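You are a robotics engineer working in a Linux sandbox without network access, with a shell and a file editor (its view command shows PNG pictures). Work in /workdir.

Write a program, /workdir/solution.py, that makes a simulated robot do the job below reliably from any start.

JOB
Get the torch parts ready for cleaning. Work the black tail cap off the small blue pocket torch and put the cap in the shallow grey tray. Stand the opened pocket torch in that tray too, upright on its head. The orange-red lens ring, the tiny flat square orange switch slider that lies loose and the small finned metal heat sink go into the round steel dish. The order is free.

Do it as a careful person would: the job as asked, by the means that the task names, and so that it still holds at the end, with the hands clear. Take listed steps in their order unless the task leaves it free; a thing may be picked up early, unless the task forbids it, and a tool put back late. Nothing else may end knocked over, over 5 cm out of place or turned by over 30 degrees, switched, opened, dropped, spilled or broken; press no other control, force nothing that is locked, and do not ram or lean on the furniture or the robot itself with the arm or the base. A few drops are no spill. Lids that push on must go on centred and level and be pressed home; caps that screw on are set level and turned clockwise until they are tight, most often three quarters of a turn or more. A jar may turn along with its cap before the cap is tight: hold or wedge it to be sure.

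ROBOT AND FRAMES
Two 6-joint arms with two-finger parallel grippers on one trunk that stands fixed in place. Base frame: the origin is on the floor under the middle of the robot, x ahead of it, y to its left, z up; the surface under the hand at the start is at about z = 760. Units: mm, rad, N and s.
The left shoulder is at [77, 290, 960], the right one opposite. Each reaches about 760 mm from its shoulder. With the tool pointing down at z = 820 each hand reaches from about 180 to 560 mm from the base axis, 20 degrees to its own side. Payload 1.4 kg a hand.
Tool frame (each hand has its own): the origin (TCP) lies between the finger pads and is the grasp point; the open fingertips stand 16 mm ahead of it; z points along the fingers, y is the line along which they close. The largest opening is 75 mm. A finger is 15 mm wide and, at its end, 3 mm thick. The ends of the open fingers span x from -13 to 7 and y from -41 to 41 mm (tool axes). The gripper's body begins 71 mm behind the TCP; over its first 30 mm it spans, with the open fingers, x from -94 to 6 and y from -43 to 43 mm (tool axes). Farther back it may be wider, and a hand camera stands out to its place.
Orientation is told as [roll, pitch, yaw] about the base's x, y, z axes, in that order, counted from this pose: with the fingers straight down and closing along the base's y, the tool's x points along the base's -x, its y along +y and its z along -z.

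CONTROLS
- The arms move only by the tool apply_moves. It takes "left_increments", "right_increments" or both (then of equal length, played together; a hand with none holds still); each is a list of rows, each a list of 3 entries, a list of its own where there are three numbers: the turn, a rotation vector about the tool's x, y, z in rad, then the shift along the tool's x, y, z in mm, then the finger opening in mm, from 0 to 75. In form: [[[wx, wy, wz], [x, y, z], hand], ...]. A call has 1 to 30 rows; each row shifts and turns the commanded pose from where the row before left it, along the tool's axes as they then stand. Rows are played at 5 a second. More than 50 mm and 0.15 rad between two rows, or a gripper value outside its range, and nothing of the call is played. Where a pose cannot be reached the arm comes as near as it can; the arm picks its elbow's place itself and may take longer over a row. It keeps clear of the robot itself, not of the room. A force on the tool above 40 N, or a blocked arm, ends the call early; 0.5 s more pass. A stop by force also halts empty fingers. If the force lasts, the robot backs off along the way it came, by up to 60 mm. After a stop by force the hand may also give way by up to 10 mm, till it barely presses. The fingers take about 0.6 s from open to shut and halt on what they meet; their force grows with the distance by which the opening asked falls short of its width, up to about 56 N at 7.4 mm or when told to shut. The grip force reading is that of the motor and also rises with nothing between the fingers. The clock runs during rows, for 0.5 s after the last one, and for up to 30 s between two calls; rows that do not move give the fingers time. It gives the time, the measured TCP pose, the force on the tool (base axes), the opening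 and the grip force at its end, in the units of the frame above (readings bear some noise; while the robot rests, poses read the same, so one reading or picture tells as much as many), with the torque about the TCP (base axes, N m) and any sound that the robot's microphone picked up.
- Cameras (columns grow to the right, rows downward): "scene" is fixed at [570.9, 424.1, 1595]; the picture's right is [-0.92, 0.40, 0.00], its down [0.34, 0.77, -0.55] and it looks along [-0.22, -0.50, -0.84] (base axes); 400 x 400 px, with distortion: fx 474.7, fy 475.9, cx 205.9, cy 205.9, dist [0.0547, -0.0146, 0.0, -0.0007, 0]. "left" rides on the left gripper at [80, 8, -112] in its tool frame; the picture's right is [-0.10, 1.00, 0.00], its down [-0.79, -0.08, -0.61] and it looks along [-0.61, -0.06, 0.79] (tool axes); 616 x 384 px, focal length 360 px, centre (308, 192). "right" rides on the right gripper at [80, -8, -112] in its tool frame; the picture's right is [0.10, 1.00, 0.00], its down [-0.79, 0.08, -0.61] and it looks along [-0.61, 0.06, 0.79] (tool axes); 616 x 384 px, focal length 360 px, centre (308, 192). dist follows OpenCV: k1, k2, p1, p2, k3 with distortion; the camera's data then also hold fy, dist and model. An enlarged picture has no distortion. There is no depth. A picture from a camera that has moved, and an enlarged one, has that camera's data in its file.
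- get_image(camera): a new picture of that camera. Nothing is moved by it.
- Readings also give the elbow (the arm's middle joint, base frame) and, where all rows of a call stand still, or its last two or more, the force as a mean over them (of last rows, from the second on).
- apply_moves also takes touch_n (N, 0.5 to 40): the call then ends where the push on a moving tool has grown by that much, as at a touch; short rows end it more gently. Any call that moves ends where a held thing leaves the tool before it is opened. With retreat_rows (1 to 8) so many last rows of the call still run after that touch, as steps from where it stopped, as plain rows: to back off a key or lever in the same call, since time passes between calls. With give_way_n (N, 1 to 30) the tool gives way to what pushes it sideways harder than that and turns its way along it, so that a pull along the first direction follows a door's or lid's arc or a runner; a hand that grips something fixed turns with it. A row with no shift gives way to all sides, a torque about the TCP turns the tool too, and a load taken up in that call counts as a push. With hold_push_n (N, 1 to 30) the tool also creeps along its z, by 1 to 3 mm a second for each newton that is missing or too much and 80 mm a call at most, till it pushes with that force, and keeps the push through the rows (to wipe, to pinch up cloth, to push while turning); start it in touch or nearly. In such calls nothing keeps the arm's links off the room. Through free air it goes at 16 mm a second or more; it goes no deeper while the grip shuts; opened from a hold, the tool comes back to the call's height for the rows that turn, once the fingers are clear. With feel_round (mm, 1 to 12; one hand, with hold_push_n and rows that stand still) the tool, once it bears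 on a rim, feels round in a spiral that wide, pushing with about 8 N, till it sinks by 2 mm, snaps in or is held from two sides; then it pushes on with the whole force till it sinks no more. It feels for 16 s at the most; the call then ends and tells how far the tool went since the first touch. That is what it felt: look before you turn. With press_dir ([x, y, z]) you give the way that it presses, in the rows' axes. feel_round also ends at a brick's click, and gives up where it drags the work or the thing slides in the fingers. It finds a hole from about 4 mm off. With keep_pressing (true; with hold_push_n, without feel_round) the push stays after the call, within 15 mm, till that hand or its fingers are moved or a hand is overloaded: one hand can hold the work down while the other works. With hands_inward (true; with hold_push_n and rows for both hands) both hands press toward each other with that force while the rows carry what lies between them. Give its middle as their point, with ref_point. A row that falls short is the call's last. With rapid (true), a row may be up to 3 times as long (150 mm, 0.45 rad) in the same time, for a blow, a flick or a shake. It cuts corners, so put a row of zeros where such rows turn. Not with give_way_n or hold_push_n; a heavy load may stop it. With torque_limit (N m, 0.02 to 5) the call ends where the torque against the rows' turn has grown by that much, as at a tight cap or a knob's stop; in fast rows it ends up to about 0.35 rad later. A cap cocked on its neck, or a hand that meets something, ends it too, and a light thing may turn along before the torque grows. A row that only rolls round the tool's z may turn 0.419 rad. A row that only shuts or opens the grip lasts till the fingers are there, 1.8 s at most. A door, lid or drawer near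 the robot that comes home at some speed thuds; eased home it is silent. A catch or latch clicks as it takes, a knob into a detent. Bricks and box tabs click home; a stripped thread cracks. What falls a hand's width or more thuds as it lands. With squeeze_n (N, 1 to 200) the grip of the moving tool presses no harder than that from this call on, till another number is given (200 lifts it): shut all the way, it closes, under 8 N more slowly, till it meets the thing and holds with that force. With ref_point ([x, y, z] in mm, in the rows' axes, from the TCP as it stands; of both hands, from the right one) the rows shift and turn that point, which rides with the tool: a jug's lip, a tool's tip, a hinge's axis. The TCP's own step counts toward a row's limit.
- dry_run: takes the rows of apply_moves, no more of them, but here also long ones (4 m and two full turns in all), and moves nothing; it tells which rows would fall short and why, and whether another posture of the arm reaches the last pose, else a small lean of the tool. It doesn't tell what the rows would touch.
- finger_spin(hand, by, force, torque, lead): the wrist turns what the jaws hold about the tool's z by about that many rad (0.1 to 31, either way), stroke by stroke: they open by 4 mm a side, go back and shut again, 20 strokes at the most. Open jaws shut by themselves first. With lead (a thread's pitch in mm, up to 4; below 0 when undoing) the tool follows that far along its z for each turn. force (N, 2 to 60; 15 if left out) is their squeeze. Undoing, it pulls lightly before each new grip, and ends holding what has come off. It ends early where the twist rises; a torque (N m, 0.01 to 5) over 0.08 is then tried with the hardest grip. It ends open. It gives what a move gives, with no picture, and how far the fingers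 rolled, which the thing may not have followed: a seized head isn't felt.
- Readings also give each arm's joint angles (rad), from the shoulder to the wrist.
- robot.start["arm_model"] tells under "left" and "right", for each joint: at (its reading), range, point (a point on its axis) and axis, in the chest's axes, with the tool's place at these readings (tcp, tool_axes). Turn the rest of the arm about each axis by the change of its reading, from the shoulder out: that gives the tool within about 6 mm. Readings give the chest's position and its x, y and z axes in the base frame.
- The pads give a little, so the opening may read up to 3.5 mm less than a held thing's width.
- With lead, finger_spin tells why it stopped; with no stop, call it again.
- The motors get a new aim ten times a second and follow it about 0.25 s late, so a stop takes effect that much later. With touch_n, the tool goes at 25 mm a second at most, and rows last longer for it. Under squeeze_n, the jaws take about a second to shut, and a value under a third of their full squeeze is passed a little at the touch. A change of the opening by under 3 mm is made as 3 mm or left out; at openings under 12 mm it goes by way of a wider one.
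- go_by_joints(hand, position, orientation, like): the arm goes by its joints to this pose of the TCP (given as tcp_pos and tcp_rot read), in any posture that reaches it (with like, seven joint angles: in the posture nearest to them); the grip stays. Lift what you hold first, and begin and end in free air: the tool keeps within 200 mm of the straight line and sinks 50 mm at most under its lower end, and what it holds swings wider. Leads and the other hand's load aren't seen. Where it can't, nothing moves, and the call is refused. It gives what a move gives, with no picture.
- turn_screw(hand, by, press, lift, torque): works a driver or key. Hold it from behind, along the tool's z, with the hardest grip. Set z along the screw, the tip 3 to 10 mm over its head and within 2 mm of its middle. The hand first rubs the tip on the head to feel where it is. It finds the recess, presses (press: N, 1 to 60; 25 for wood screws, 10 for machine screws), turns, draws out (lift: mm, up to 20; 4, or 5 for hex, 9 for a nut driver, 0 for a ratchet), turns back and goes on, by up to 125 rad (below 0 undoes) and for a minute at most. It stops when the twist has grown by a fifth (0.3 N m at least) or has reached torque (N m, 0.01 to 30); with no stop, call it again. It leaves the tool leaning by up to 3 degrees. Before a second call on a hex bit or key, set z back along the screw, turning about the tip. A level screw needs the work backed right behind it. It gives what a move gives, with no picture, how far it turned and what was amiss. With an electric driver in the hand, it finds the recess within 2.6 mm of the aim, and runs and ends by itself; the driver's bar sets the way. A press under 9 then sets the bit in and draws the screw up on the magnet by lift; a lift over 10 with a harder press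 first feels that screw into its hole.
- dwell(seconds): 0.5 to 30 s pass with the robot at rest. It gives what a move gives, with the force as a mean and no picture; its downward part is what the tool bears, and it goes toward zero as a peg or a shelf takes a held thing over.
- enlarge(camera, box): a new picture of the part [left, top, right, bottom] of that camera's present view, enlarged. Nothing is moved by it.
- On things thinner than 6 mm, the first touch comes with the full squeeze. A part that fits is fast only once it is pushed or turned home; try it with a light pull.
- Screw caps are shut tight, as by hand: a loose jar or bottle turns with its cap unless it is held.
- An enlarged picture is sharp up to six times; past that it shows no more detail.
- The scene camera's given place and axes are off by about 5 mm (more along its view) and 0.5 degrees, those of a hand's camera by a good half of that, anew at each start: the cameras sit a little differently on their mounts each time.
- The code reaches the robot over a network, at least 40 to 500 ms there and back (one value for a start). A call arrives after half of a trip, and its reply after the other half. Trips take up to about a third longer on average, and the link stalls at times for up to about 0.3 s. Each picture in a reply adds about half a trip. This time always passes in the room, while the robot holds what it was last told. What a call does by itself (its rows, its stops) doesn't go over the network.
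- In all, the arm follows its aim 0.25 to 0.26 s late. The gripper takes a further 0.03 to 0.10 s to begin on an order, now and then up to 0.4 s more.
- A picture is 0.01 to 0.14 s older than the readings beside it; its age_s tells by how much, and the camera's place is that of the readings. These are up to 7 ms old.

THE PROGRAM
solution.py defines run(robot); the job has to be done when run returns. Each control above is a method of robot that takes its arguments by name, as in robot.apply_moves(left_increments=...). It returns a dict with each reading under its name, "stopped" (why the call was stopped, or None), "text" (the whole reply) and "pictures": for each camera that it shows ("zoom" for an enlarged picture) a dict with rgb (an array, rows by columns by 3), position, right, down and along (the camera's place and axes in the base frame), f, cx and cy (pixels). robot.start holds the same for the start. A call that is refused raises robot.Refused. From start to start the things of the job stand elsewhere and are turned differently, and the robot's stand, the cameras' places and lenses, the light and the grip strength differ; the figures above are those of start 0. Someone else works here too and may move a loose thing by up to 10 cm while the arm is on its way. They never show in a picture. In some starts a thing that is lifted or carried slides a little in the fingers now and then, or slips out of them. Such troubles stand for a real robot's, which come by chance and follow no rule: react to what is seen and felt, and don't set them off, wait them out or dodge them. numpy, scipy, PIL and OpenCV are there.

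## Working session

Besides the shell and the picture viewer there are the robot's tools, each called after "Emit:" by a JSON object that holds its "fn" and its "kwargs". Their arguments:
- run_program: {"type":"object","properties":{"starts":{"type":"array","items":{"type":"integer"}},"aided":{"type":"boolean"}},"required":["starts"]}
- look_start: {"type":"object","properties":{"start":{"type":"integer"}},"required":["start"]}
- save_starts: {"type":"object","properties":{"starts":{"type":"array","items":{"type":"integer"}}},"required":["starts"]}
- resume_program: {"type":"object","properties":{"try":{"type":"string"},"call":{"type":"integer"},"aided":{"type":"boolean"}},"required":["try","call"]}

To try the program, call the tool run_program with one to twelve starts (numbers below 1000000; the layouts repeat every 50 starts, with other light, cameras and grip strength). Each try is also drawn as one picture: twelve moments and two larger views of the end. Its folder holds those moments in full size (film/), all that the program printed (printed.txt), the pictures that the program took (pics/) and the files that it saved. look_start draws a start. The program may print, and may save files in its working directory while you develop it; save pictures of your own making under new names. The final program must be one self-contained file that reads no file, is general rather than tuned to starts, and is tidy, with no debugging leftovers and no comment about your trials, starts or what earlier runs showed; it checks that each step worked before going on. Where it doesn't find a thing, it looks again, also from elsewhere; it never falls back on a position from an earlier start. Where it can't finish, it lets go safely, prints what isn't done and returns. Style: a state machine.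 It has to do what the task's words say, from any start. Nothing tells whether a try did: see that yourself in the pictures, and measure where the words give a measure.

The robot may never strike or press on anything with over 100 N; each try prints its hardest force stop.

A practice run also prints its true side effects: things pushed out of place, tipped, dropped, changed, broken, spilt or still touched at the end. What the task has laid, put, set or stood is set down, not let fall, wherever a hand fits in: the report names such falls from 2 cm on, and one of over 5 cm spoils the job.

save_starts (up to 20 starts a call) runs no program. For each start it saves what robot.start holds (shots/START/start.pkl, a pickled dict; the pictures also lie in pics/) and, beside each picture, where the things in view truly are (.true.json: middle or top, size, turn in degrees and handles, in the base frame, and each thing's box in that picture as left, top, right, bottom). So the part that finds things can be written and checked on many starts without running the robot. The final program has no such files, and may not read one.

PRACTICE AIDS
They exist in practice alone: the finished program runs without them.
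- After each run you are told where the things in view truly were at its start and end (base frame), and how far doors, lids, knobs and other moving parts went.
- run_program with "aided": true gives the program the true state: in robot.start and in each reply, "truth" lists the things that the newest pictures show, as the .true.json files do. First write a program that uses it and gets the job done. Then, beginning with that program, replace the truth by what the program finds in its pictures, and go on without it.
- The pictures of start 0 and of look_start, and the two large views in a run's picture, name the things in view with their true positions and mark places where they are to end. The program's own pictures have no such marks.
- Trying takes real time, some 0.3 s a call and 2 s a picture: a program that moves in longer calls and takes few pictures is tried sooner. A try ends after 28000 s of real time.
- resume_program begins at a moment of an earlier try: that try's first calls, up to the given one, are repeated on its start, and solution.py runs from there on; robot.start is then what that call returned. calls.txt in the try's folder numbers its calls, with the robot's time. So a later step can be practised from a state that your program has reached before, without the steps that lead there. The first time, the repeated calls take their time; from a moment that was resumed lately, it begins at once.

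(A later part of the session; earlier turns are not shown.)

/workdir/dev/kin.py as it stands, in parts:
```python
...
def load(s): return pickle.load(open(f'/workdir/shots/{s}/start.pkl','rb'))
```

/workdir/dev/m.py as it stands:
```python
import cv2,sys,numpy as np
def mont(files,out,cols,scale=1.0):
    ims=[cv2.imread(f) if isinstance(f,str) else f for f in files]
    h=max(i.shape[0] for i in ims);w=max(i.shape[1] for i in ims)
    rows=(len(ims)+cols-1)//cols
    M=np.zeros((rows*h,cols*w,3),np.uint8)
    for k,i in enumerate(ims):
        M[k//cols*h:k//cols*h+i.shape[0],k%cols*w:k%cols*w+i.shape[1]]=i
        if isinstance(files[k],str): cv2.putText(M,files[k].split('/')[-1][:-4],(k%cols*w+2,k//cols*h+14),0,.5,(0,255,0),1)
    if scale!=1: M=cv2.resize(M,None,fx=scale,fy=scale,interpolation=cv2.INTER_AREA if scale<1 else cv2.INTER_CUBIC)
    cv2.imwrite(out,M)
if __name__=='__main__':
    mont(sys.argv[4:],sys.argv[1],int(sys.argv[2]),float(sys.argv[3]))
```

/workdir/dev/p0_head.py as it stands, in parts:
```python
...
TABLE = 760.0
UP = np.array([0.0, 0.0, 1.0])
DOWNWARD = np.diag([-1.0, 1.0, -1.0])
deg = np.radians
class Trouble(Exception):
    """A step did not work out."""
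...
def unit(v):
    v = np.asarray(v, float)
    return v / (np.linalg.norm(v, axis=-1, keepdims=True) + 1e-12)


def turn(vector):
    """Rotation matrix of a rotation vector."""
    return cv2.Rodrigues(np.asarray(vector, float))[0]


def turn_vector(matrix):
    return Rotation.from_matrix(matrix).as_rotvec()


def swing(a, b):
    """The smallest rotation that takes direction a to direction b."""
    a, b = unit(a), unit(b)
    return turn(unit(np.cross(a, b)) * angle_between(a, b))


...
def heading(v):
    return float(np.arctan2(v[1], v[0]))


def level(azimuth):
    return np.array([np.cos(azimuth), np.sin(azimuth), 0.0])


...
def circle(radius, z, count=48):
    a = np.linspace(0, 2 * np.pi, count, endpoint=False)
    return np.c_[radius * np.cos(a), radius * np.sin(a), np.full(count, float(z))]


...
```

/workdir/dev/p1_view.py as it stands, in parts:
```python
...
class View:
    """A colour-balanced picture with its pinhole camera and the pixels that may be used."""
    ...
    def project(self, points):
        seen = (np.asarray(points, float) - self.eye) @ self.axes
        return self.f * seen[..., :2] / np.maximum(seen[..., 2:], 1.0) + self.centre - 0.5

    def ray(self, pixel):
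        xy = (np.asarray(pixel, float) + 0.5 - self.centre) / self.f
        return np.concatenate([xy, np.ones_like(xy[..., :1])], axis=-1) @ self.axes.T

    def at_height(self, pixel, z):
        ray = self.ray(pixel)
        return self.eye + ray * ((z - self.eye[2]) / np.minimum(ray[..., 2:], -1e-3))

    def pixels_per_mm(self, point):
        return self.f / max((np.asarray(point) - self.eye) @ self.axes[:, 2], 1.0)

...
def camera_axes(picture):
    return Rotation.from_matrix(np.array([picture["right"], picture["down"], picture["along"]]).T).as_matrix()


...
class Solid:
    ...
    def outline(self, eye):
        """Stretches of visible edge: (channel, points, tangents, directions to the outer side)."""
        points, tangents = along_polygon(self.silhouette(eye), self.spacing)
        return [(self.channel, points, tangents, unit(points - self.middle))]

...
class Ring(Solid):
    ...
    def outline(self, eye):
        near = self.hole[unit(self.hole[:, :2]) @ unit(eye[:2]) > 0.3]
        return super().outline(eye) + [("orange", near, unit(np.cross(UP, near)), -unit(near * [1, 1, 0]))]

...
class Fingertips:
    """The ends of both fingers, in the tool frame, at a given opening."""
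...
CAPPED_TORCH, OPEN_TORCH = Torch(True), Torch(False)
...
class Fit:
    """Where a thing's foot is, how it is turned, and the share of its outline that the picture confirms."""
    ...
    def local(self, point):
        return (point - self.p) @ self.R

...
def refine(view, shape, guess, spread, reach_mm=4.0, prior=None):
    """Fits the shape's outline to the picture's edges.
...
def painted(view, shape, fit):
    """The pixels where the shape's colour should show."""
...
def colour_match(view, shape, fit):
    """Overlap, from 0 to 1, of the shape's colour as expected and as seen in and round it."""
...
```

```bash
cd /workdir/dev; cat >> p1_view.py <<'E'
def moved_to_pixel(view, shape, fit, pixel, on_table):
    """The fit shifted, over the table or across the view, so that its middle shows at the pixel."""
    middle = fit.place(shape.middle)
    if on_table:
        place = view.at_height(pixel, middle[2])
    else:
        place = view.eye + unit(view.ray(pixel)) * np.linalg.norm(middle - view.eye)
    return Fit(fit.p + place - middle, fit.R)


def centred_on_colour(view, shape, fit, within_mm, on_table):
    """The fit shifted to where its painted shape covers most of its colour."""
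    expected = painted(view, shape, fit)
    rows, columns = np.nonzero(expected)
    if len(rows) < 4:
        return fit
    reach = int(min(within_mm * view.pixels_per_mm(fit.p), 150)) + 1
    evidence = np.pad(np.float32(view.colours[shape.channel]) - np.float32(0.4) * view.usable, reach)
    top, bottom, left, right = rows.min(), rows.max() + 1, columns.min(), columns.max() + 1
    score = cv2.matchTemplate(evidence[top:bottom + 2 * reach, left:right + 2 * reach],
                              np.float32(expected[top:bottom, left:right]), cv2.TM_CCORR)
    shift = np.array(cv2.minMaxLoc(score)[3]) - reach
    return moved_to_pixel(view, shape, fit, view.project(fit.place(shape.middle)) + shift, on_table)


def find_coloured(view, shape, guess, spread, within_mm, on_table=True, yaws=(0.0,)):
    """The best fit of a coloured thing near the guess, or None."""
    count, _, stats, middles = cv2.connectedComponentsWithStats(np.uint8(view.colours[shape.channel]))
    seeds = [guess]
    for i in 1 + np.argsort(-stats[1:count, cv2.CC_STAT_AREA])[:40]:
        seed = moved_to_pixel(view, shape, guess, middles[i], on_table)
        if np.linalg.norm(seed.p - guess.p) < within_mm and min(np.linalg.norm(seed.p - s.p) for s in seeds) > 6:
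            if 0.15 < stats[i, cv2.CC_STAT_AREA] / max(painted(view, shape, seed).sum(), 1) < 4:
                seeds.append(seed)
    best, best_score = None, 0.0
    for seed in seeds:
        for yaw in yaws:
            start = Fit(seed.p, seed.R @ turn(UP * yaw))
            start = centred_on_colour(view, shape, start, 20, on_table)
            if colour_match(view, shape, start) < 0.2:
                continue
            fit = refine(view, shape, start, spread, min(5.0, shape.radius / 3))
            fit = refine(view, shape, fit, spread, min(2.0, shape.radius / 6), start)
            match = colour_match(view, shape, fit)
            score = (match + fit.support) * min(fit.shown + 0.4, 1)
            if match > 0.45 and fit.support > 0.4 and fit.shown > 0.35 and score > best_score:
                best, best_score = fit, score
    return best


E
cat > p2_hand.py <<'E'
# ---------------------------------------------------------------- the arms

class Chain:
    """Kinematics of one arm, from the robot's own model."""

    JOINTS = [0, 1, 3, 4, 5, 6]

    def __init__(self, model, chest):
        self.q0, self.limits, self.points, axes = (np.array(model[key], float)[self.JOINTS]
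                                                   for key in ("at", "range", "point", "axis"))
        self.points, self.axes = self.points + chest, unit(axes)
        self.tcp = np.array(model["tcp"]) + chest
        self.tool = Rotation.from_matrix(np.array(model["tool_axes"]).T).as_matrix()
        self.base = self.points[0] * [1, 1, 0]

    def forward(self, q):
        R, t, axes, points = np.eye(3), np.zeros(3), [], []
        for axis, point, angle in zip(self.axes, self.points, q - self.q0):
            axes.append(R @ axis)
            points.append(R @ point + t)
            joint = turn(axis * angle)
            R, t = R @ joint, t + R @ (point - joint @ point)
        return R @ self.tcp + t, R @ self.tool, np.array(axes), np.array(points)

    def inverse(self, p, R):
        """Joint angles for a pose, and how far they stay from their limits (negative: out of reach)."""
        q = np.array([heading(p - self.base) * self.axes[0, 2], 0.7, 1.4, 0.6, np.pi / 2, 0.0])
        for _ in range(40):
            at, tool, axes, points = self.forward(q)
            error = np.r_[p - at, 200 * turn_vector(R @ tool.T)]
            if np.linalg.norm(error) < 0.05:
                return q, float(np.minimum(q - self.limits[:, 0], self.limits[:, 1] - q).min())
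            jacobian = np.vstack([np.cross(axes, at - points).T, 200 * axes.T])
            step = np.linalg.solve(jacobian.T @ jacobian + 25 * np.eye(6), jacobian.T @ error)
            q = q + step * min(1.0, 0.4 / np.abs(step).max())
        return q, -1.0


def tool_axes(azimuth, lean=0.0, roll=0.0):
    """Fingers down and leaning toward an azimuth, the camera behind them, then rolled about the fingers."""
    return turn(UP * azimuth) @ turn([0, -lean, 0]) @ DOWNWARD @ turn(UP * roll)


def interpolated(start, end, step_mm=30.0, step_rad=0.12):
    (p0, R0), (p1, R1) = start, end
    w = turn_vector(R0.T @ R1)
    count = int(max(1, np.ceil(np.linalg.norm(p1 - p0) / step_mm), np.ceil(np.linalg.norm(w) / step_rad)))
    return [(p0 + (p1 - p0) * k / count, R0 @ turn(w * k / count)) for k in range(1, count + 1)]


class Rig:
    """The robot, with its newest readings."""

    def __init__(self, robot):
        self.robot, self.readings = robot, dict(robot.start)

    def call(self, control, **arguments):
        reply = getattr(self.robot, control)(**arguments)
        if "left_tcp_pos" in reply:
            self.readings = reply
        return reply

    def picture(self, camera, box=None):
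        if box is None:
            return self.call("get_image", camera=camera)["pictures"][camera]
        return self.call("enlarge", camera=camera, box=[int(round(v)) for v in box])["pictures"]["zoom"]


def box_round(pixels, size, narrowest):
    """A box of the picture's own proportions that holds the pixels and lies inside the picture."""
    size = np.array(size, float)
    low, high = pixels.min(axis=0), pixels.max(axis=0)
    half = size / 2 * np.clip(((high - low) / size).max(), narrowest, 1.0)
    middle = np.clip((low + high) / 2, half, size - half)
    return np.r_[middle - half, middle + half]


class Hand:
    """One arm with its gripper and camera."""

    OPEN = 75.0
    FINGER = np.array([[5, 0, 16], [5, 3, 16], [-6, 0, 16], [-6, 3, 16], [6, 2, -56], [6, 24, -60],
                       [-30, 0, -8], [-94, 6, -62], [-94, 24, -62]], float)
    BODY = np.array([[x, y, z] for x in (-94, 6) for y in (-90, 90) for z in (-63, -71)], float)

    def __init__(self, rig, side):
        self.rig, self.side = rig, side
        start = rig.robot.start
        self.chain = Chain(start["arm_model"][side], np.array(start["chest position"], float))
        self.asked_opening = self.opening
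        picture = start["pictures"][side]
        self.lens = picture["f"], np.array([picture["cx"], picture["cy"]]), picture["rgb"].shape[1::-1]
        self.camera_axes = self.R.T @ camera_axes(picture)
        self.camera_place = self.R.T @ (picture["position"] - self.p)
        self.camera_shift = np.zeros(3)

    def reading(self, name):
        return np.array(self.rig.readings[f"{self.side}_{name}"], float)

    @property
    def p(self):
        return self.reading("tcp_pos")

    @property
    def R(self):
        return Rotation.from_euler("xyz", self.reading("tcp_rot")).as_matrix() @ DOWNWARD

    @property
    def pose(self):
        return self.p, self.R

    @property
    def opening(self):
        return float(self.reading("opening"))

    def azimuth(self, point):
        return heading(point - self.chain.base)

    def reaches(self, p, R, margin=0.08):
        return self.chain.inverse(p, R)[1] > margin

    def play(self, poses, pause=0, **options):
        """Runs through the poses, counted from where the tool is read to be. Returns why it stopped, or None."""
        rows, (p0, R0) = [], self.pose
        for p, R in poses:
            rows.append([turn_vector(R0.T @ R).tolist(), (R0.T @ (p - p0)).tolist(), float(self.asked_opening)])
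            p0, R0 = p, R
        rows += [[[0, 0, 0], [0, 0, 0], float(self.asked_opening)]] * pause
        for first in range(0, len(rows), 30):
            reply = self.rig.call("apply_moves", **{f"{self.side}_increments": rows[first:first + 30]}, **options)
            if reply["stopped"]:
                return reply["stopped"]
        return None

    def move(self, p, R, within=np.inf, step=30.0):
        """Goes straight to a pose, and corrects until the reading is close enough to it."""
        for _ in range(5):
            stopped = self.play(interpolated(self.pose, (p, R), step))
            if stopped:
                raise Trouble(f"the {self.side} arm was stopped: {stopped}")
            if np.linalg.norm(self.p - p) < within:
                return

    def travel(self, p, R, within=np.inf, step=35.0):
        """Goes to a distant pose by an even turn of all joints."""
        end, margin = self.chain.inverse(p, R)
        if margin < 0:
            raise Trouble(f"out of the {self.side} arm's reach")
        start = self.reading("joint angles")[Chain.JOINTS]
        count = int(np.abs(end - start).max() / 0.1) + 1
        poses = [self.pose]
        for k in range(1, count + 1):
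            at, tool = self.chain.forward(start + (end - start) * k / count)[:2]
            at[2] = max(at[2], min(self.p[2], p[2]))
            poses += interpolated(poses[-1], (at, tool), step, 0.14)
        stopped = self.play(poses[1:])
        if stopped:
            raise Trouble(f"the {self.side} arm was stopped: {stopped}")
        if np.linalg.norm(self.p - p) > within:
            self.move(p, R, within)

    def grip(self, opening, squeeze=200.0):
        self.asked_opening = opening
        self.play([], pause=2, squeeze_n=squeeze)
        return self.opening

    def calibrate_camera(self):
        """Finds where the camera really sits from the fingertips in its picture. Returns whether that worked."""
        f, centre, size = self.lens
        tips = Fingertips(self.opening)
        points = np.vstack([stretch[1] for stretch in tips.outline(None)])
        seen = (np.vstack([points + 9, points - 9]) - self.camera_place) @ self.camera_axes
        picture = self.rig.picture(self.side, box_round(f * seen[:, :2] / seen[:, 2:] + centre, size, 0.2))
        view = View(picture["rgb"], self.camera_place, self.camera_axes, picture["f"], (picture["cx"], picture["cy"]))
        nominal, spread = Fit(np.zeros(3), np.eye(3)), [5, 5, 5, 0.005, 0.005, 0.005]
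        fit = max((refine(view, tips, Fit([x, y, 0], np.eye(3)), spread, 4.0, nominal)
                   for x in (-5, 0, 5) for y in (-3, 0, 3)), key=lambda candidate: candidate.support)
        if fit.support < 0.6:
            return False
        self.camera_shift = -fit.p
        return True

    def look(self, at=None, radius=0.0):
        """A view from the hand's camera, enlarged round a point if one is given, with the gripper masked out."""
        f, centre, size = self.lens
        box = None
        if at is not None:
            seen = (self.R.T @ (at - self.p) - self.camera_place - self.camera_shift) @ self.camera_axes
            box = box_round(f * (seen[:2] + [[-radius], [radius]]) / max(seen[2], 1.0) + centre, size, 0.25)
        picture = self.rig.picture(self.side, box)
        axes = camera_axes(picture)
        R = axes @ self.camera_axes.T
        centre = np.array([picture["cx"], picture["cy"]])
        hidden = np.zeros(picture["rgb"].shape[:2], np.uint8)
        finger = self.FINGER + [0, self.opening / 2, 0]
        for part in (finger, finger * [1, -1, 1], self.BODY):
            seen = (part - self.camera_place - self.camera_shift) @ self.camera_axes
            pixels = picture["f"] * seen[:, :2] / seen[:, 2:] + centre
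            cv2.fillConvexPoly(hidden, cv2.convexHull(np.int32(pixels)), 1)
        usable = cv2.dilate(hidden, np.ones((5, 5), np.uint8)) == 0
        return View(picture["rgb"], picture["position"] + R @ self.camera_shift, axes, picture["f"], centre, usable)


E
cat > dbg.py <<'E'
import pickle,os
np.set_printoptions(precision=1,suppress=True,linewidth=200)
LOG=[];_call=Rig.call;VERB=[1]
def call(self,control,**k):
    r=_call(self,control,**k);LOG.append((control,k,r))
    if 'left_tcp_pos' in r and VERB[0]:
        hs=[h for h in('left','right') if h+'_increments' in k or k.get('hand')==h] or ['left','right']
        extra=[l for l in r['text'].split('\n') if not l.startswith(('left_','right_','chest','clock','left joints','right joints'))]
        if VERB[0]>1 or extra or r['stopped']:
          for h in hs: print(' ',len(LOG),h[0],np.array(r[h+'_tcp_pos']),'F',r[h+'_force'],'T',r[h+'_torque'],'op',r[h+'_opening'],r[h+'_grasp_force'],r['stopped'] or '',r['clock'],extra or '')
    return r
Rig.call=call
def draw(view,items,k=1,g=.7):
    im=(255*np.clip(view.rgb[:,:,::-1]/230,0,1)**g).astype(np.uint8).copy()
    e=cv2.morphologyEx(np.uint8(view.usable),cv2.MORPH_GRADIENT,np.ones((2,2),np.uint8))>0; im[e]=(0,120,0)
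    for shape,fit in items:
        if fit is None: continue
        for ch,P,T,O in shape.outline(fit.local(view.eye)):
            for u in view.project(fit.place(P)):
                cv2.circle(im,tuple(np.int32(np.clip(u,-5000,5000)*8).tolist()),5,{'blue':(0,255,255),'dark':(255,0,255)}.get(ch,(0,255,0)),-1,shift=3)
    return im
def snap(view,shape,fit,tag=''):
    os.makedirs('dbg',exist_ok=True); cv2.imwrite(f'dbg/{len(LOG):03d}_{tag}.png',draw(view,[(shape,fit)]))
def truth():
    T={}
    for r in [START[0]]+[l[2] for l in LOG]:
        for t in r.get('truth',[]):
            if 'centre' in t: T[t['name']]=t
    return T
START=[None]
def savelog(robot): pickle.dump([('start',{},robot.start)]+LOG,open('log.pkl','wb'))
E
cat > e4.py <<'E'
def see(hand,shape,guess,spread,on_table,tag,zoom=True):
    v=hand.look(guess.place(shape.middle),75) if zoom else hand.look()
    f=find_coloured(v,shape,guess,spread,40,on_table); snap(v,shape,f,tag)
    print(len(LOG),tag,None if f is None else (f.p,np.degrees(f.axis),round(f.support,2),round(f.shown,2),'tool',hand.R.T@(f.place([0,0,84])-hand.p),np.degrees(hand.R.T@f.axis)))
    return f
def frame(z,y):
    z=unit(z);y=unit(y-z*(y@z));return np.array([np.cross(y,z),y,z]).T
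def run(robot):
    START[0]=robot.start
    try: job(robot)
    finally: savelog(robot)
def job(robot):
    rig=Rig(robot);L,Rh=Hand(rig,'left'),Hand(rig,'right')
    for h in (L,Rh): print(h.calibrate_camera(),h.camera_shift)
    L.travel(np.array([220,420,980.]),tool_axes(deg(35)))
    t=Fit(np.array(truth()['pocket torch']['centre'])*[1,1,0]+UP*TABLE,np.eye(3))
    az=Rh.azimuth(t.p);lean=deg(30);R=tool_axes(az,lean);PAD=np.array([-3,0,5.])
    S=[30,30,8,.06,.06,.01];SA=[10,10,10,.2,.2,.2]
    Rh.travel(t.place([0,0,82])-R@PAD+UP*60-level(az)*50,R)
    for back in (35,0):
        t=see(Rh,CAPPED_TORCH,t,S,True,'pick')
        R=swing(UP,t.axis)@tool_axes(az,lean)
        Rh.move(t.place([0,0,82])-R@PAD-R[:,2]*back,R,1.5)
    t=see(Rh,CAPPED_TORCH,t,S,True,'pick')
    VERB[0]=2
    print('grip',Rh.grip(0,30))
    VERB[0]=1
    rel=Fit(Rh.R.T@(t.p-Rh.p),Rh.R.T@t.R)
    held=lambda h,rel:Fit(h.p+h.R@rel.p,h.R@rel.R)
    Rh.move(Rh.p+UP*70,Rh.R)
    Rt=tool_axes(deg(60),deg(40));u=-Rt[:,2];H=np.array([460,-30,850.])
    R=tool_axes(deg(60),deg(40)+lean)
    Rh.travel(H-R@rel.p,R,2)
    t=see(Rh,CAPPED_TORCH,held(Rh,rel),SA,False,'held')
    t=held(Rh,rel)
    Rl=turn(u*deg(30))@np.array([Rt[:,2],-Rt[:,1],Rt[:,0]]).T;HOLD=np.array([-4,0,4.])
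    L.travel(t.place([0,0,9])-Rl@HOLD-Rl[:,2]*70,Rl)
    for back in (40,0):
        t=see(L,CAPPED_TORCH,t,SA,False,'hold')
        Rl=swing(Rl[:,0],-t.axis)@Rl
        L.move(t.place([0,0,9])-Rl@HOLD-Rl[:,2]*back,Rl,1.5)
    t=see(L,CAPPED_TORCH,t,SA,False,'hold')
    VERB[0]=2
    print('grip',L.grip(0));Rh.grip(75)
    VERB[0]=1
    t=held(Rh,rel)
    Rh.move(Rh.p+t.axis*35,Rh.R)
    R=tool_axes(deg(60),deg(40));CAP=np.array([-1,0,16.])
    R=swing(R[:,2],-t.axis)@R
    Rh.move(t.place([0,0,79])-R@CAP-R[:,2]*35,R)
    for back in (20,0):
        t=see(Rh,CAPPED_TORCH,t,SA,False,'cap')
        R=swing(R[:,2],-t.axis)@R
        Rh.move(t.place([0,0,79])-R@CAP-R[:,2]*back,R,1.2)
    t=see(Rh,CAPPED_TORCH,t,SA,False,'cap')
    VERB[0]=2
    Rh.grip(0)
    rig.picture('scene');print(truth()['torch tail cap'],truth()['pocket torch'])
E
cat > b.sh <<'E'
cd /workdir/dev; cat p0_head.py p1_view.py p2_*.py dbg.py $1 > ../solution.py
E
sh b.sh e4.py; python3 -c "import ast;ast.parse(open('../solution.py').read())"
```

```text
(no output)
```

Emit:
{"fn": "run_program", "kwargs": {"starts": [0], "aided": true}}

```text
start 0: the program ran to its end; ended at 62 s after 42 calls; force stops 0; side effects: pocket torch tipped; pocket torch is still touched; pocket torch/cap is still touched; picture: runs/006_start0/film.png
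truly, at the start (base frame, mm): pocket torch middle [549.0, -33.0, 798.0], turned 179.0 degrees; parts tray top [455.0, -217.0, 764.0], turned -167.0 degrees; lens ring middle [390.0, 46.0, 765.0], turned 26.0 degrees; steel dish middle [531.0, 181.0, 781.0], turned 92.0 degrees; switch cap middle [480.0, 33.0, 761.0], turned 169.0 degrees; used heat sink middle [470.0, 100.0, 766.0], turned 70.0 degrees; parts tray middle [455.0, -217.0, 772.0], turned -167.0 degrees; torch tail cap middle [549.0, -33.0, 844.0], turned 179.0 degrees; pocket torch switch middle [549.0, -18.0, 802.0], slid to -0.0 (shut 0.0, open 6.0); treble knob middle [649.0, 102.0, 771.0], turned to 50.0 degrees (shut -135.0, open 135.0); bass knob middle [654.0, 83.0, 771.0], turned to -0.0 degrees (shut -135.0, open 135.0); volume knob middle [658.0, 64.0, 771.0], turned to 70.0 degrees (shut 0.0, open 270.0); stylus middle [620.0, -351.0, 764.0], turned 75.0 degrees
truly, at the end (base frame, mm): pocket torch middle [449.0, -54.0, 876.0], turned -157.0 degrees; parts tray top [455.0, -217.0, 764.0], turned -167.0 degrees; lens ring middle [390.0, 46.0, 765.0], turned 26.0 degrees; steel dish middle [531.0, 181.0, 781.0], turned 92.0 degrees; switch cap middle [480.0, 33.0, 761.0], turned 169.0 degrees; used heat sink middle [470.0, 100.0, 766.0], turned 70.0 degrees; torch tail cap middle [433.0, -80.0, 911.0], turned -157.0 degrees; pocket torch switch middle [439.0, -45.0, 885.0], slid to -0.0 (shut 0.0, open 6.0); parts tray middle [455.0, -217.0, 772.0], turned -167.0 degrees; volume knob middle [658.0, 64.0, 771.0], turned to 70.0 degrees (shut 0.0, open 270.0); bass knob middle [654.0, 83.0, 771.0], turned to -0.0 degrees (shut -135.0, open 135.0); treble knob middle [649.0, 102.0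, 771.0], turned to 50.0 degrees (shut -135.0, open 135.0); phone middle [701.0, -14.0, 764.0], turned -78.0 degrees; amplifier middle [707.0, 95.0, 770.0], turned 102.0 degrees; red clip jaw middle [730.0, -129.0, 767.0], turned to -0.0 degrees (shut 0.0, open 14.0); torch reflector middle [711.0, -207.0, 777.0], turned -58.0 degrees
truly, parts that move: pocket torch switch slides from 0 (shut) to 6 (open) mm: -0 at the start, -0 to -0 on the way, -0 at the end; treble knob turns from -135 (shut) to 135 (open) degrees: 50 at the start, 50 to 50 on the way, 50 at the end; bass knob turns from -135 (shut) to 135 (open) degrees: -0 at the start, -0 to -0 on the way, -0 at the end; volume knob turns from 0 (shut) to 270 (open) degrees: 70 at the start, 70 to 70 on the way, 70 at the end; red clip jaw turns from 0 (shut) to 14 (open) degrees: -0 at the start, -0 to -0 on the way, -0 at the end
True [-0.1  1.2 -2. ]
True [-6.3 -0.1  5.7]
5 pick (array([550.5, -28.4, 758.9]), array([ 1.3, -1.5, 57.3]), np.float64(0.91), np.float64(0.98), 'tool', array([-20.7,  -2.3,  86.6]), array([-28.8,  -1.8, -49.5]))
7 pick (array([549.7, -30.4, 760. ]), array([ 1.6, -1.3, 57.3]), np.float64(0.85), np.float64(0.9), 'tool', array([-3.5, -0.1, 37.1]), array([-29.2,  -0.4, -49.3]))
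11 pick (array([550.2, -30.4, 760.6]), array([ 1.1, -1.6, 57.3]), np.float64(0.81), np.float64(0.95), 'tool', array([-2.8, -0.1,  1.6]), array([-28. ,   0.1, -50. ]))
  12 r [548.3 -35.6 843.5] F [-0.7, 0.6, 0.2] T [-0.09, 0.03, -0.02] op 23.9 26.6  18.5 
grip 23.9
16 held (array([461.3, -30.2, 852.4]), array([-19. , -33.1,  42.7]), np.float64(0.94), np.float64(0.74), 'tool', array([-4.4,  0.3,  1. ]), array([-27.4,  -0.3, -50.3]))
18 hold (array([456.3, -32.7, 847.4]), array([-14.4, -33.5,  44.2]), np.float64(0.56), np.float64(1.0), 'tool', array([-79.7,  -0.2,  81.5]), array([-57.2,   3.8,   1.2]))
23 hold (array([456.8, -32.8, 847.6]), array([-14.3, -33.6,  44.1]), np.float64(0.55), np.float64(1.0), 'tool', array([-79.2,  -0. ,  43.1]), array([-57.3,  -0.1,  -0.1]))
26 hold (array([456.9, -33.4, 847.7]), array([-13.9, -33.2,  44.6]), np.float64(0.6), np.float64(0.84), 'tool', array([-78.8,  -0. ,   3.4]), array([-57.3,   0.5,  -0.3]))
  27 l [456.3 -33.2 853.6] F [-2.5, 2.1, 1.1] T [-0.03, -0.03, -0.04] op 33.8 55.9  44.0 
grip 33.8
  28 r [433.2 -80.7 912.9] F [2.7, 1.6, -1.8] T [-0.07, 0.07, -0.01] op 74.5 0.0  45.8 
31 cap (array([460.2, -26.9, 851.7]), array([-19.1, -33.7,  42.3]), np.float64(0.73), np.float64(1.0), 'tool', array([-0.1,  0.8, 54. ]), array([  0.6,  -0.6, -57.3]))
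37 cap (array([460.8, -27.7, 851.3]), array([-19.1, -33.5,  42.4]), np.float64(0.72), np.float64(1.0), 'tool', array([-4.3, -3.4, 30. ]), array([  0.4,   0.5, -57.3]))
40 cap (array([461.4, -28. , 850.6]), array([-19.1, -33.5,  42.4]), np.float64(0.72), np.float64(1.0), 'tool', array([-0.9, -1.3, 10.8]), array([  0.3,   0. , -57.3]))
  41 r [429.9 -82.9 921.3] F [-3.0, -1.7, 0.1] T [0.05, 0.0, 0.06] op 23.6 56.0  61.6 
{'name': 'torch tail cap', 'centre': [433.0, -80.0, 911.0], 'size': [25.0, 25.0, 16.0], 'yaw': -157.0, 'tilt': 41, 'foot_top_z': [894.0, 929.0]} {'name': 'pocket torch', 'centre': [449.0, -54.0, 876.0], 'size': [35.0, 35.0, 76.0], 'yaw': -157.0, 'tilt': 41, 'foot_top_z': [832.0, 921.0]}
```

```bash
cd /workdir; python3 dev/m.py dev/a.png 3 0.85 runs/006_start0/dbg/*.png $(ls runs/006_start0/pics/*scene.png | tail -1)
```

```text
(no output)
```

View /workdir/dev/a.png

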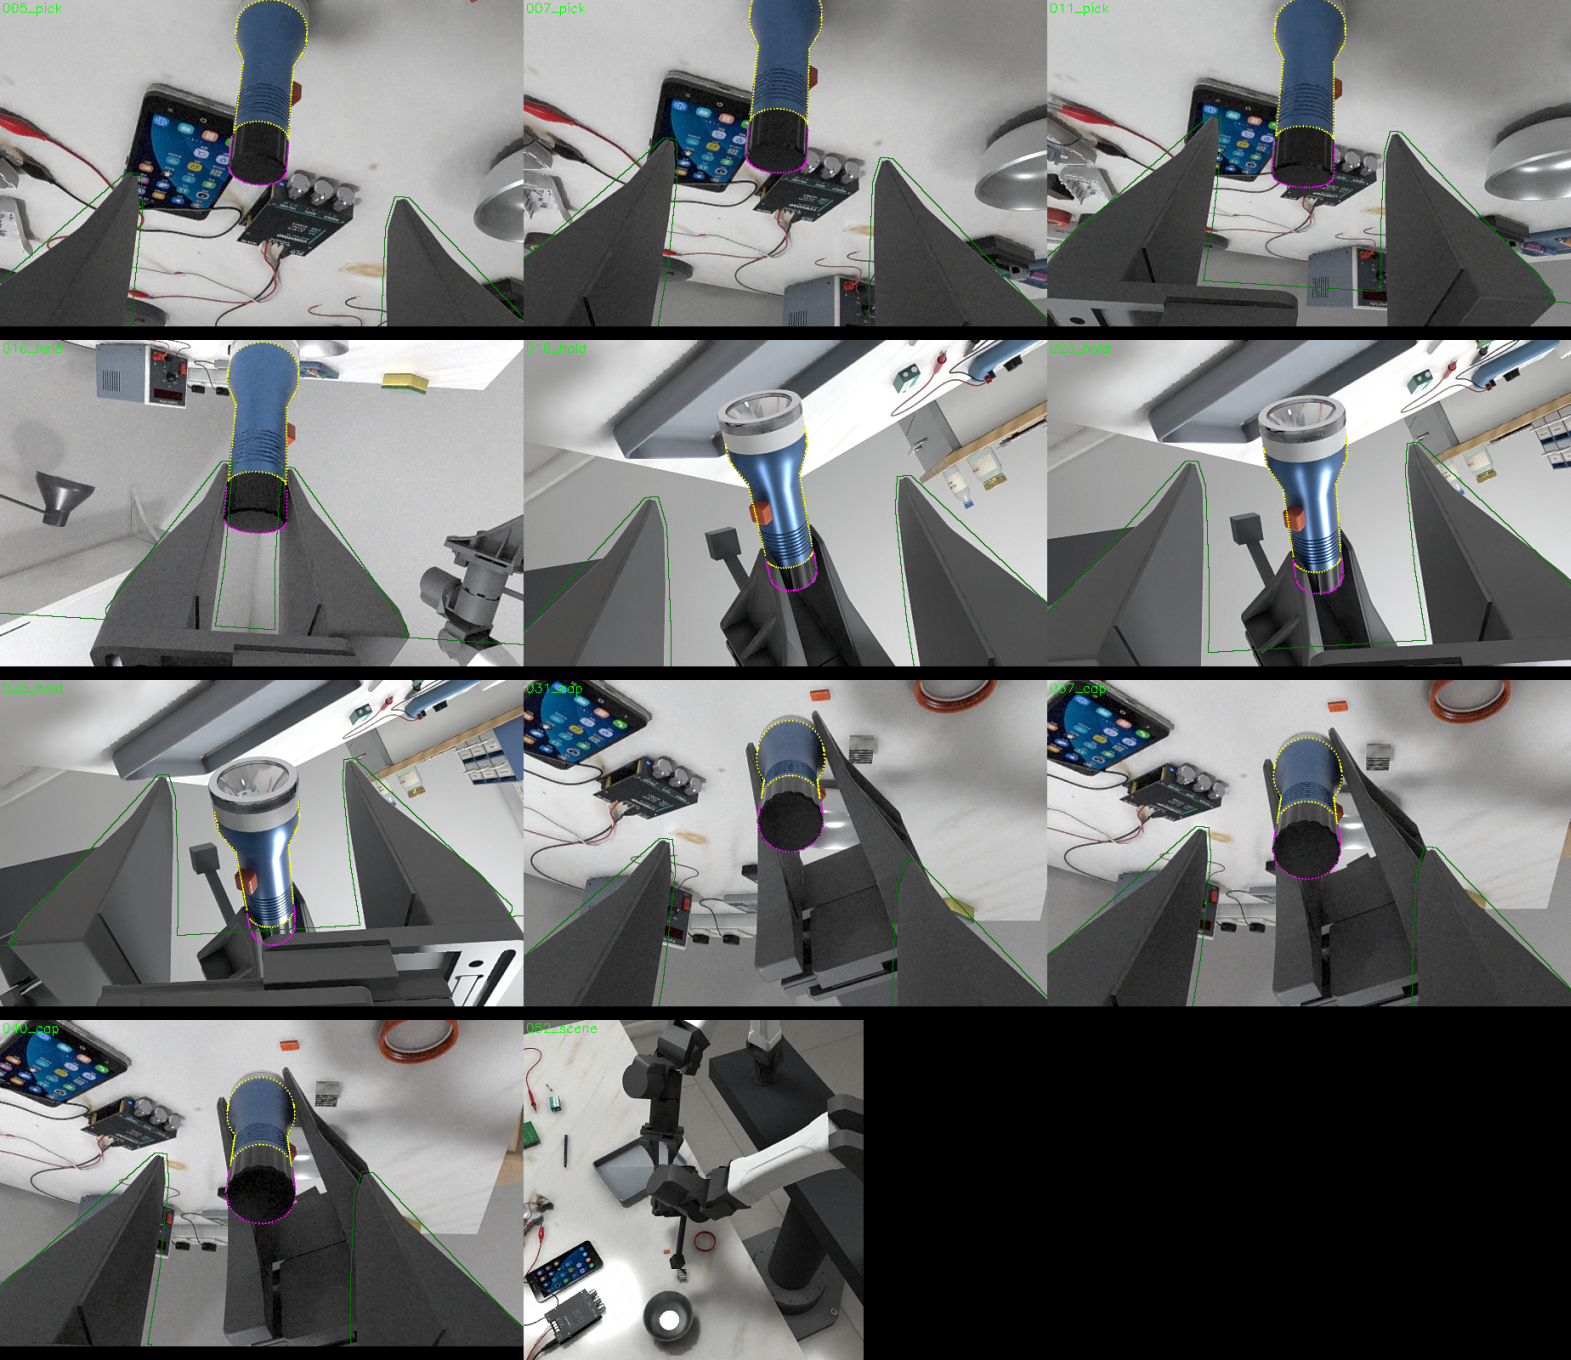

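```bash
cd /workdir/dev; sed -i 's/self.robot, self.readings = robot, dict(robot.start)/self.robot, self.start, self.readings = robot, robot.start, robot.start/; s/start = rig.robot.start/start = rig.start/' p2_hand.py
cat >> dbg.py <<'E'
def resumed(robot,run):
    import glob
    st=pickle.load(open(glob.glob(f'/workdir/runs/{run:03d}_*')[0]+'/log.pkl','rb'))[0][2]
    rig=Rig(robot);rig.start=rig.readings=st;L,R=Hand(rig,'left'),Hand(rig,'right');rig.readings=robot.start
    return rig,L,R
def run(robot):
    START[0]=robot.start
    try: job(robot)
    finally: savelog(robot)
E
cat > e5.py <<'E'
def state(rig):
    rig.picture('right');T=truth();a,b=T['torch tail cap'],T['pocket torch']
    print('     cap',a['centre'],a['yaw'],a['tilt'],'torch',b['centre'],b['yaw'],b['tilt'],'d %.1f'%np.linalg.norm(np.array(a['centre'])-b['centre']),'dyaw',(a['yaw']-b['yaw'])%360)
def job(robot):
    rig,L,R=resumed(robot,6);L.asked_opening=R.asked_opening=0
    VERB[0]=2;state(rig)
    z=[0,0,0]
    for d in (-4,-4,-4,-4,16):
        rig.call('apply_moves',right_increments=[[z,[0,0,d],0],[z,z,0],[z,z,0]]);state(rig)
    for i in range(4):
        rig.call('apply_moves',right_increments=[[[0,0,-.1],z,0]]*2);state(rig)
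E
sh b.sh e5.py
```

```text
(no output)
```

Emit:
{"fn": "resume_program", "kwargs": {"try": "006_start0", "call": 41, "aided": true}}

```text
start 0: the program ran to its end; ended at 82 s after 19 calls; force stops 0; side effects: pocket torch tipped; pocket torch is still touched; pocket torch/cap is still touched; picture: runs/007_start0/film.png
truly, at the start (base frame, mm): pocket torch middle [549.0, -33.0, 798.0], turned 179.0 degrees; parts tray top [455.0, -217.0, 764.0], turned -167.0 degrees; lens ring middle [390.0, 46.0, 765.0], turned 26.0 degrees; steel dish middle [531.0, 181.0, 781.0], turned 92.0 degrees; switch cap middle [480.0, 33.0, 761.0], turned 169.0 degrees; used heat sink middle [470.0, 100.0, 766.0], turned 70.0 degrees; parts tray middle [455.0, -217.0, 772.0], turned -167.0 degrees; torch tail cap middle [549.0, -33.0, 844.0], turned 179.0 degrees; pocket torch switch middle [549.0, -18.0, 802.0], slid to -0.0 (shut 0.0, open 6.0); treble knob middle [649.0, 102.0, 771.0], turned to 50.0 degrees (shut -135.0, open 135.0); bass knob middle [654.0, 83.0, 771.0], turned to -0.0 degrees (shut -135.0, open 135.0); volume knob middle [658.0, 64.0, 771.0], turned to 70.0 degrees (shut 0.0, open 270.0); stylus middle [620.0, -351.0, 764.0], turned 75.0 degrees
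truly, at the end (base frame, mm): pocket torch middle [452.0, -53.0, 875.0], turned -157.0 degrees; parts tray top [455.0, -217.0, 764.0], turned -167.0 degrees; lens ring middle [390.0, 46.0, 765.0], turned 26.0 degrees; steel dish middle [531.0, 181.0, 781.0], turned 92.0 degrees; switch cap middle [480.0, 33.0, 761.0], turned 169.0 degrees; used heat sink middle [470.0, 100.0, 766.0], turned 70.0 degrees; torch tail cap middle [435.0, -79.0, 910.0], turned -100.0 degrees; pocket torch switch middle [441.0, -44.0, 883.0], slid to -0.0 (shut 0.0, open 6.0); parts tray middle [455.0, -217.0, 772.0], turned -167.0 degrees; volume knob middle [658.0, 64.0, 771.0], turned to 70.0 degrees (shut 0.0, open 270.0); bass knob middle [654.0, 83.0, 771.0], turned to -0.0 degrees (shut -135.0, open 135.0); treble knob middle [649.0, 102.0, 771.0], turned to 50.0 degrees (shut -135.0, open 135.0); phone middle [701.0, -14.0, 764.0], turned -78.0 degrees; amplifier middle [707.0, 95.0, 770.0], turned 102.0 degrees; red clip jaw middle [730.0, -129.0, 767.0], turned to -0.0 degrees (shut 0.0, open 14.0); torch reflector middle [711.0, -207.0, 777.0], turned -58.0 degrees
truly, parts that move: pocket torch switch slides from 0 (shut) to 6 (open) mm: -0 at the start, -0 to -0 on the way, -0 at the end; treble knob turns from -135 (shut) to 135 (open) degrees: 50 at the start, 50 to 50 on the way, 50 at the end; bass knob turns from -135 (shut) to 135 (open) degrees: -0 at the start, -0 to -0 on the way, -0 at the end; volume knob turns from 0 (shut) to 270 (open) degrees: 70 at the start, 70 to 70 on the way, 70 at the end; red clip jaw turns from 0 (shut) to 14 (open) degrees: -0 at the start, -0 to -0 on the way, -0 at the end
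     cap [433.0, -80.0, 911.0] -157.0 41 torch [449.0, -54.0, 876.0] -157.0 41 d 46.4 dyaw 0.0
  2 r [430.2 -83.7 921.6] F [0.2, -0.6, -0.5] T [0.07, -0.03, 0.03] op 23.6 56.1  63.8 
     cap [433.0, -80.0, 911.0] -157.0 41 torch [449.0, -54.0, 876.0] -157.0 41 d 46.4 dyaw 0.0
  4 r [430.9 -84.8 921.7] F [2.3, 1.3, -1.5] T [0.06, -0.1, -0.04] op 23.6 56.0  66.0 
     cap [433.0, -80.0, 912.0] -157.0 41 torch [449.0, -55.0, 877.0] -157.0 41 d 45.9 dyaw 0.0
  6 r [429.3 -86.  922.3] F [3.4, 2.3, -0.6] T [0.06, -0.1, -0.1] op 23.6 55.8  68.4 
     cap [431.0, -82.0, 912.0] -157.0 40 torch [447.0, -57.0, 877.0] -157.0 40 d 45.9 dyaw 0.0
  8 r [427.5 -88.6 923.3] F [4.2, 3.5, -1.2] T [-0.03, -0.08, -0.14] op 23.6 55.9  70.8 
     cap [429.0, -84.0, 913.0] -157.0 40 torch [445.0, -59.0, 878.0] -157.0 40 d 45.9 dyaw 0.0
  10 r [427.2 -85.7 922.3] F [-2.3, -2.2, 0.6] T [0.0, 0.11, 0.08] op 23.6 55.9  73.2 
     cap [430.0, -84.0, 913.0] -157.0 40 torch [446.0, -58.0, 877.0] -157.0 40 d 47.2 dyaw 0.0
  12 r [431.2 -81.8 920.6] F [4.3, 0.0, 2.8] T [0.1, 0.22, 0.01] op 23.6 56.1  75.2 
     cap [435.0, -80.0, 911.0] -145.0 41 torch [451.0, -54.0, 876.0] -157.0 41 d 46.4 dyaw 12.0
  14 r [431.5 -81.1 920.1] F [5.1, 1.8, 0.7] T [0.03, 0.23, 0.02] op 23.6 55.5  77.2 
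     cap [435.0, -79.0, 910.0] -130.0 41 torch [452.0, -53.0, 876.0] -157.0 41 d 46.1 dyaw 27.0
  16 r [431.1 -80.9 919.6] F [5.0, 1.8, 1.0] T [0.03, 0.11, -0.02] op 23.6 56.3  79.2 
     cap [435.0, -79.0, 910.0] -114.0 41 torch [451.0, -53.0, 875.0] -157.0 41 d 46.4 dyaw 43.0
  18 r [430.8 -80.9 919.2] F [2.8, 0.5, 0.9] T [0.23, 0.01, 0.01] op 23.6 55.5  81.3 
     cap [435.0, -79.0, 910.0] -100.0 41 torch [452.0, -53.0, 875.0] -157.0 41 d 46.8 dyaw 57.0
```

```bash
cd /workdir/dev; cat > e5.py <<'E'
def state(rig):
    rig.picture('right');T=truth();a,b=T['torch tail cap'],T['pocket torch']
    print('     cap',a['centre'],a['yaw'],a['tilt'],'torch',b['centre'],b['yaw'],b['tilt'],'d %.1f'%np.linalg.norm(np.array(a['centre'])-b['centre']),'dyaw',(a['yaw']-b['yaw'])%360,'q6',rig.readings['right_joint angles'][6])
def job(robot):
    rig,L,R=resumed(robot,6);L.asked_opening=R.asked_opening=0
    VERB[0]=2;state(rig)
    z=[0,0,0]
    for i in range(6):
        r=rig.call('finger_spin',hand='right',by=-3.14,force=30,torque=1.0,lead=-1.5);state(rig)
        if R.opening<26: break
E
sh b.sh e5.py
```

```text
(no output)
```

Emit:
{"fn": "resume_program", "kwargs": {"try": "006_start0", "call": 41, "aided": true}}

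```text
start 0: the program ran to its end; ended at 480 s after 13 calls; force stops 0; side effects: pocket torch tipped; pocket torch is still touched; picture: runs/008_start0/film.png
truly, at the start (base frame, mm): pocket torch middle [549.0, -33.0, 798.0], turned 179.0 degrees; parts tray top [455.0, -217.0, 764.0], turned -167.0 degrees; lens ring middle [390.0, 46.0, 765.0], turned 26.0 degrees; steel dish middle [531.0, 181.0, 781.0], turned 92.0 degrees; switch cap middle [480.0, 33.0, 761.0], turned 169.0 degrees; used heat sink middle [470.0, 100.0, 766.0], turned 70.0 degrees; parts tray middle [455.0, -217.0, 772.0], turned -167.0 degrees; torch tail cap middle [549.0, -33.0, 844.0], turned 179.0 degrees; pocket torch switch middle [549.0, -18.0, 802.0], slid to -0.0 (shut 0.0, open 6.0); treble knob middle [649.0, 102.0, 771.0], turned to 50.0 degrees (shut -135.0, open 135.0); bass knob middle [654.0, 83.0, 771.0], turned to -0.0 degrees (shut -135.0, open 135.0); volume knob middle [658.0, 64.0, 771.0], turned to 70.0 degrees (shut 0.0, open 270.0); stylus middle [620.0, -351.0, 764.0], turned 75.0 degrees
truly, at the end (base frame, mm): pocket torch middle [461.0, -13.0, 844.0], turned -154.0 degrees; parts tray top [455.0, -217.0, 764.0], turned -167.0 degrees; lens ring middle [390.0, 46.0, 765.0], turned 26.0 degrees; steel dish middle [531.0, 181.0, 781.0], turned 92.0 degrees; switch cap middle [480.0, 33.0, 761.0], turned 169.0 degrees; used heat sink middle [470.0, 100.0, 766.0], turned 70.0 degrees; torch tail cap middle [451.0, -46.0, 875.0], turned -82.0 degrees; pocket torch switch middle [450.0, -7.0, 854.0], slid to -0.0 (shut 0.0, open 6.0); parts tray middle [455.0, -217.0, 772.0], turned -167.0 degrees; volume knob middle [658.0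, 64.0, 771.0], turned to 70.0 degrees (shut 0.0, open 270.0); bass knob middle [654.0, 83.0, 771.0], turned to -0.0 degrees (shut -135.0, open 135.0); treble knob middle [649.0, 102.0, 771.0], turned to 50.0 degrees (shut -135.0, open 135.0); phone middle [701.0, -14.0, 764.0], turned -78.0 degrees; amplifier middle [707.0, 95.0, 770.0], turned 102.0 degrees; red clip jaw middle [730.0, -129.0, 767.0], turned to -0.0 degrees (shut 0.0, open 14.0); amplifier power plug middle [763.0, 131.0, 770.0], turned 102.0 degrees
truly, parts that move: pocket torch switch slides from 0 (shut) to 6 (open) mm: -0 at the start, -0 to -0 on the way, -0 at the end; treble knob turns from -135 (shut) to 135 (open) degrees: 50 at the start, 50 to 50 on the way, 50 at the end; bass knob turns from -135 (shut) to 135 (open) degrees: -0 at the start, -0 to -0 on the way, -0 at the end; volume knob turns from 0 (shut) to 270 (open) degrees: 70 at the start, 70 to 70 on the way, 70 at the end; red clip jaw turns from 0 (shut) to 14 (open) degrees: -0 at the start, -0 to -0 on the way, -0 at the end
     cap [433.0, -80.0, 911.0] -157.0 41 torch [449.0, -54.0, 876.0] -157.0 41 d 46.4 dyaw 0.0 q6 -0.492
  2 r [433.4 -75.1 905.2] F [-1.3, -1.1, 1.5] T [0.03, -0.01, -0.03] op 74.6 0.1  126.7 ['fingers rolled: -1.082', 'strokes: 3']
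     cap [439.0, -75.0, 908.0] -83.0 41 torch [455.0, -49.0, 873.0] -156.0 41 d 46.4 dyaw 73.0 q6 -2.018
  4 r [435.9 -72.1 901.5] F [-0.8, -0.7, 1.4] T [0.08, 0.04, 0.04] op 74.9 0.2  202.0 ['fingers rolled: -0.052', 'strokes: 3']
     cap [441.0, -70.0, 901.0] -83.0 42 torch [455.0, -43.0, 867.0] -156.0 42 d 45.6 dyaw 73.0 q6 -2.033
  6 r [438.  -69.1 896.7] F [-0.3, -0.3, 1.8] T [0.02, 0.06, -0.02] op 75.0 0.0  277.0 ['fingers rolled: -0.052', 'strokes: 3']
     cap [442.0, -66.0, 895.0] -81.0 43 torch [455.0, -37.0, 861.0] -156.0 43 d 46.5 dyaw 75.0 q6 -2.03
  8 r [438.  -63.8 892.4] F [-1.2, -2.0, 0.5] T [0.02, -0.04, -0.03] op 74.9 0.1  344.5 ['fingers rolled: -0.052', 'strokes: 3']
     cap [445.0, -58.0, 888.0] -81.0 44 torch [457.0, -28.0, 855.0] -155.0 44 d 46.2 dyaw 74.0 q6 -2.026
  10 r [438.2 -61.1 890.9] F [1.0, 2.2, 0.6] T [-0.04, 0.03, 0.01] op 74.8 0.1  406.5 ['fingers rolled: -0.052', 'strokes: 3']
     cap [446.0, -53.0, 883.0] -81.0 45 torch [458.0, -22.0, 850.0] -155.0 45 d 46.8 dyaw 74.0 q6 -2.046
  12 r [442.2 -55.1 885.5] F [-0.9, -1.0, 0.8] T [0.04, 0.03, 0.0] op 74.9 0.2  478.6 ['fingers rolled: -0.052', 'strokes: 3']
     cap [451.0, -46.0, 875.0] -82.0 48 torch [461.0, -13.0, 844.0] -154.0 48 d 46.4 dyaw 72.0 q6 -2.04
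```

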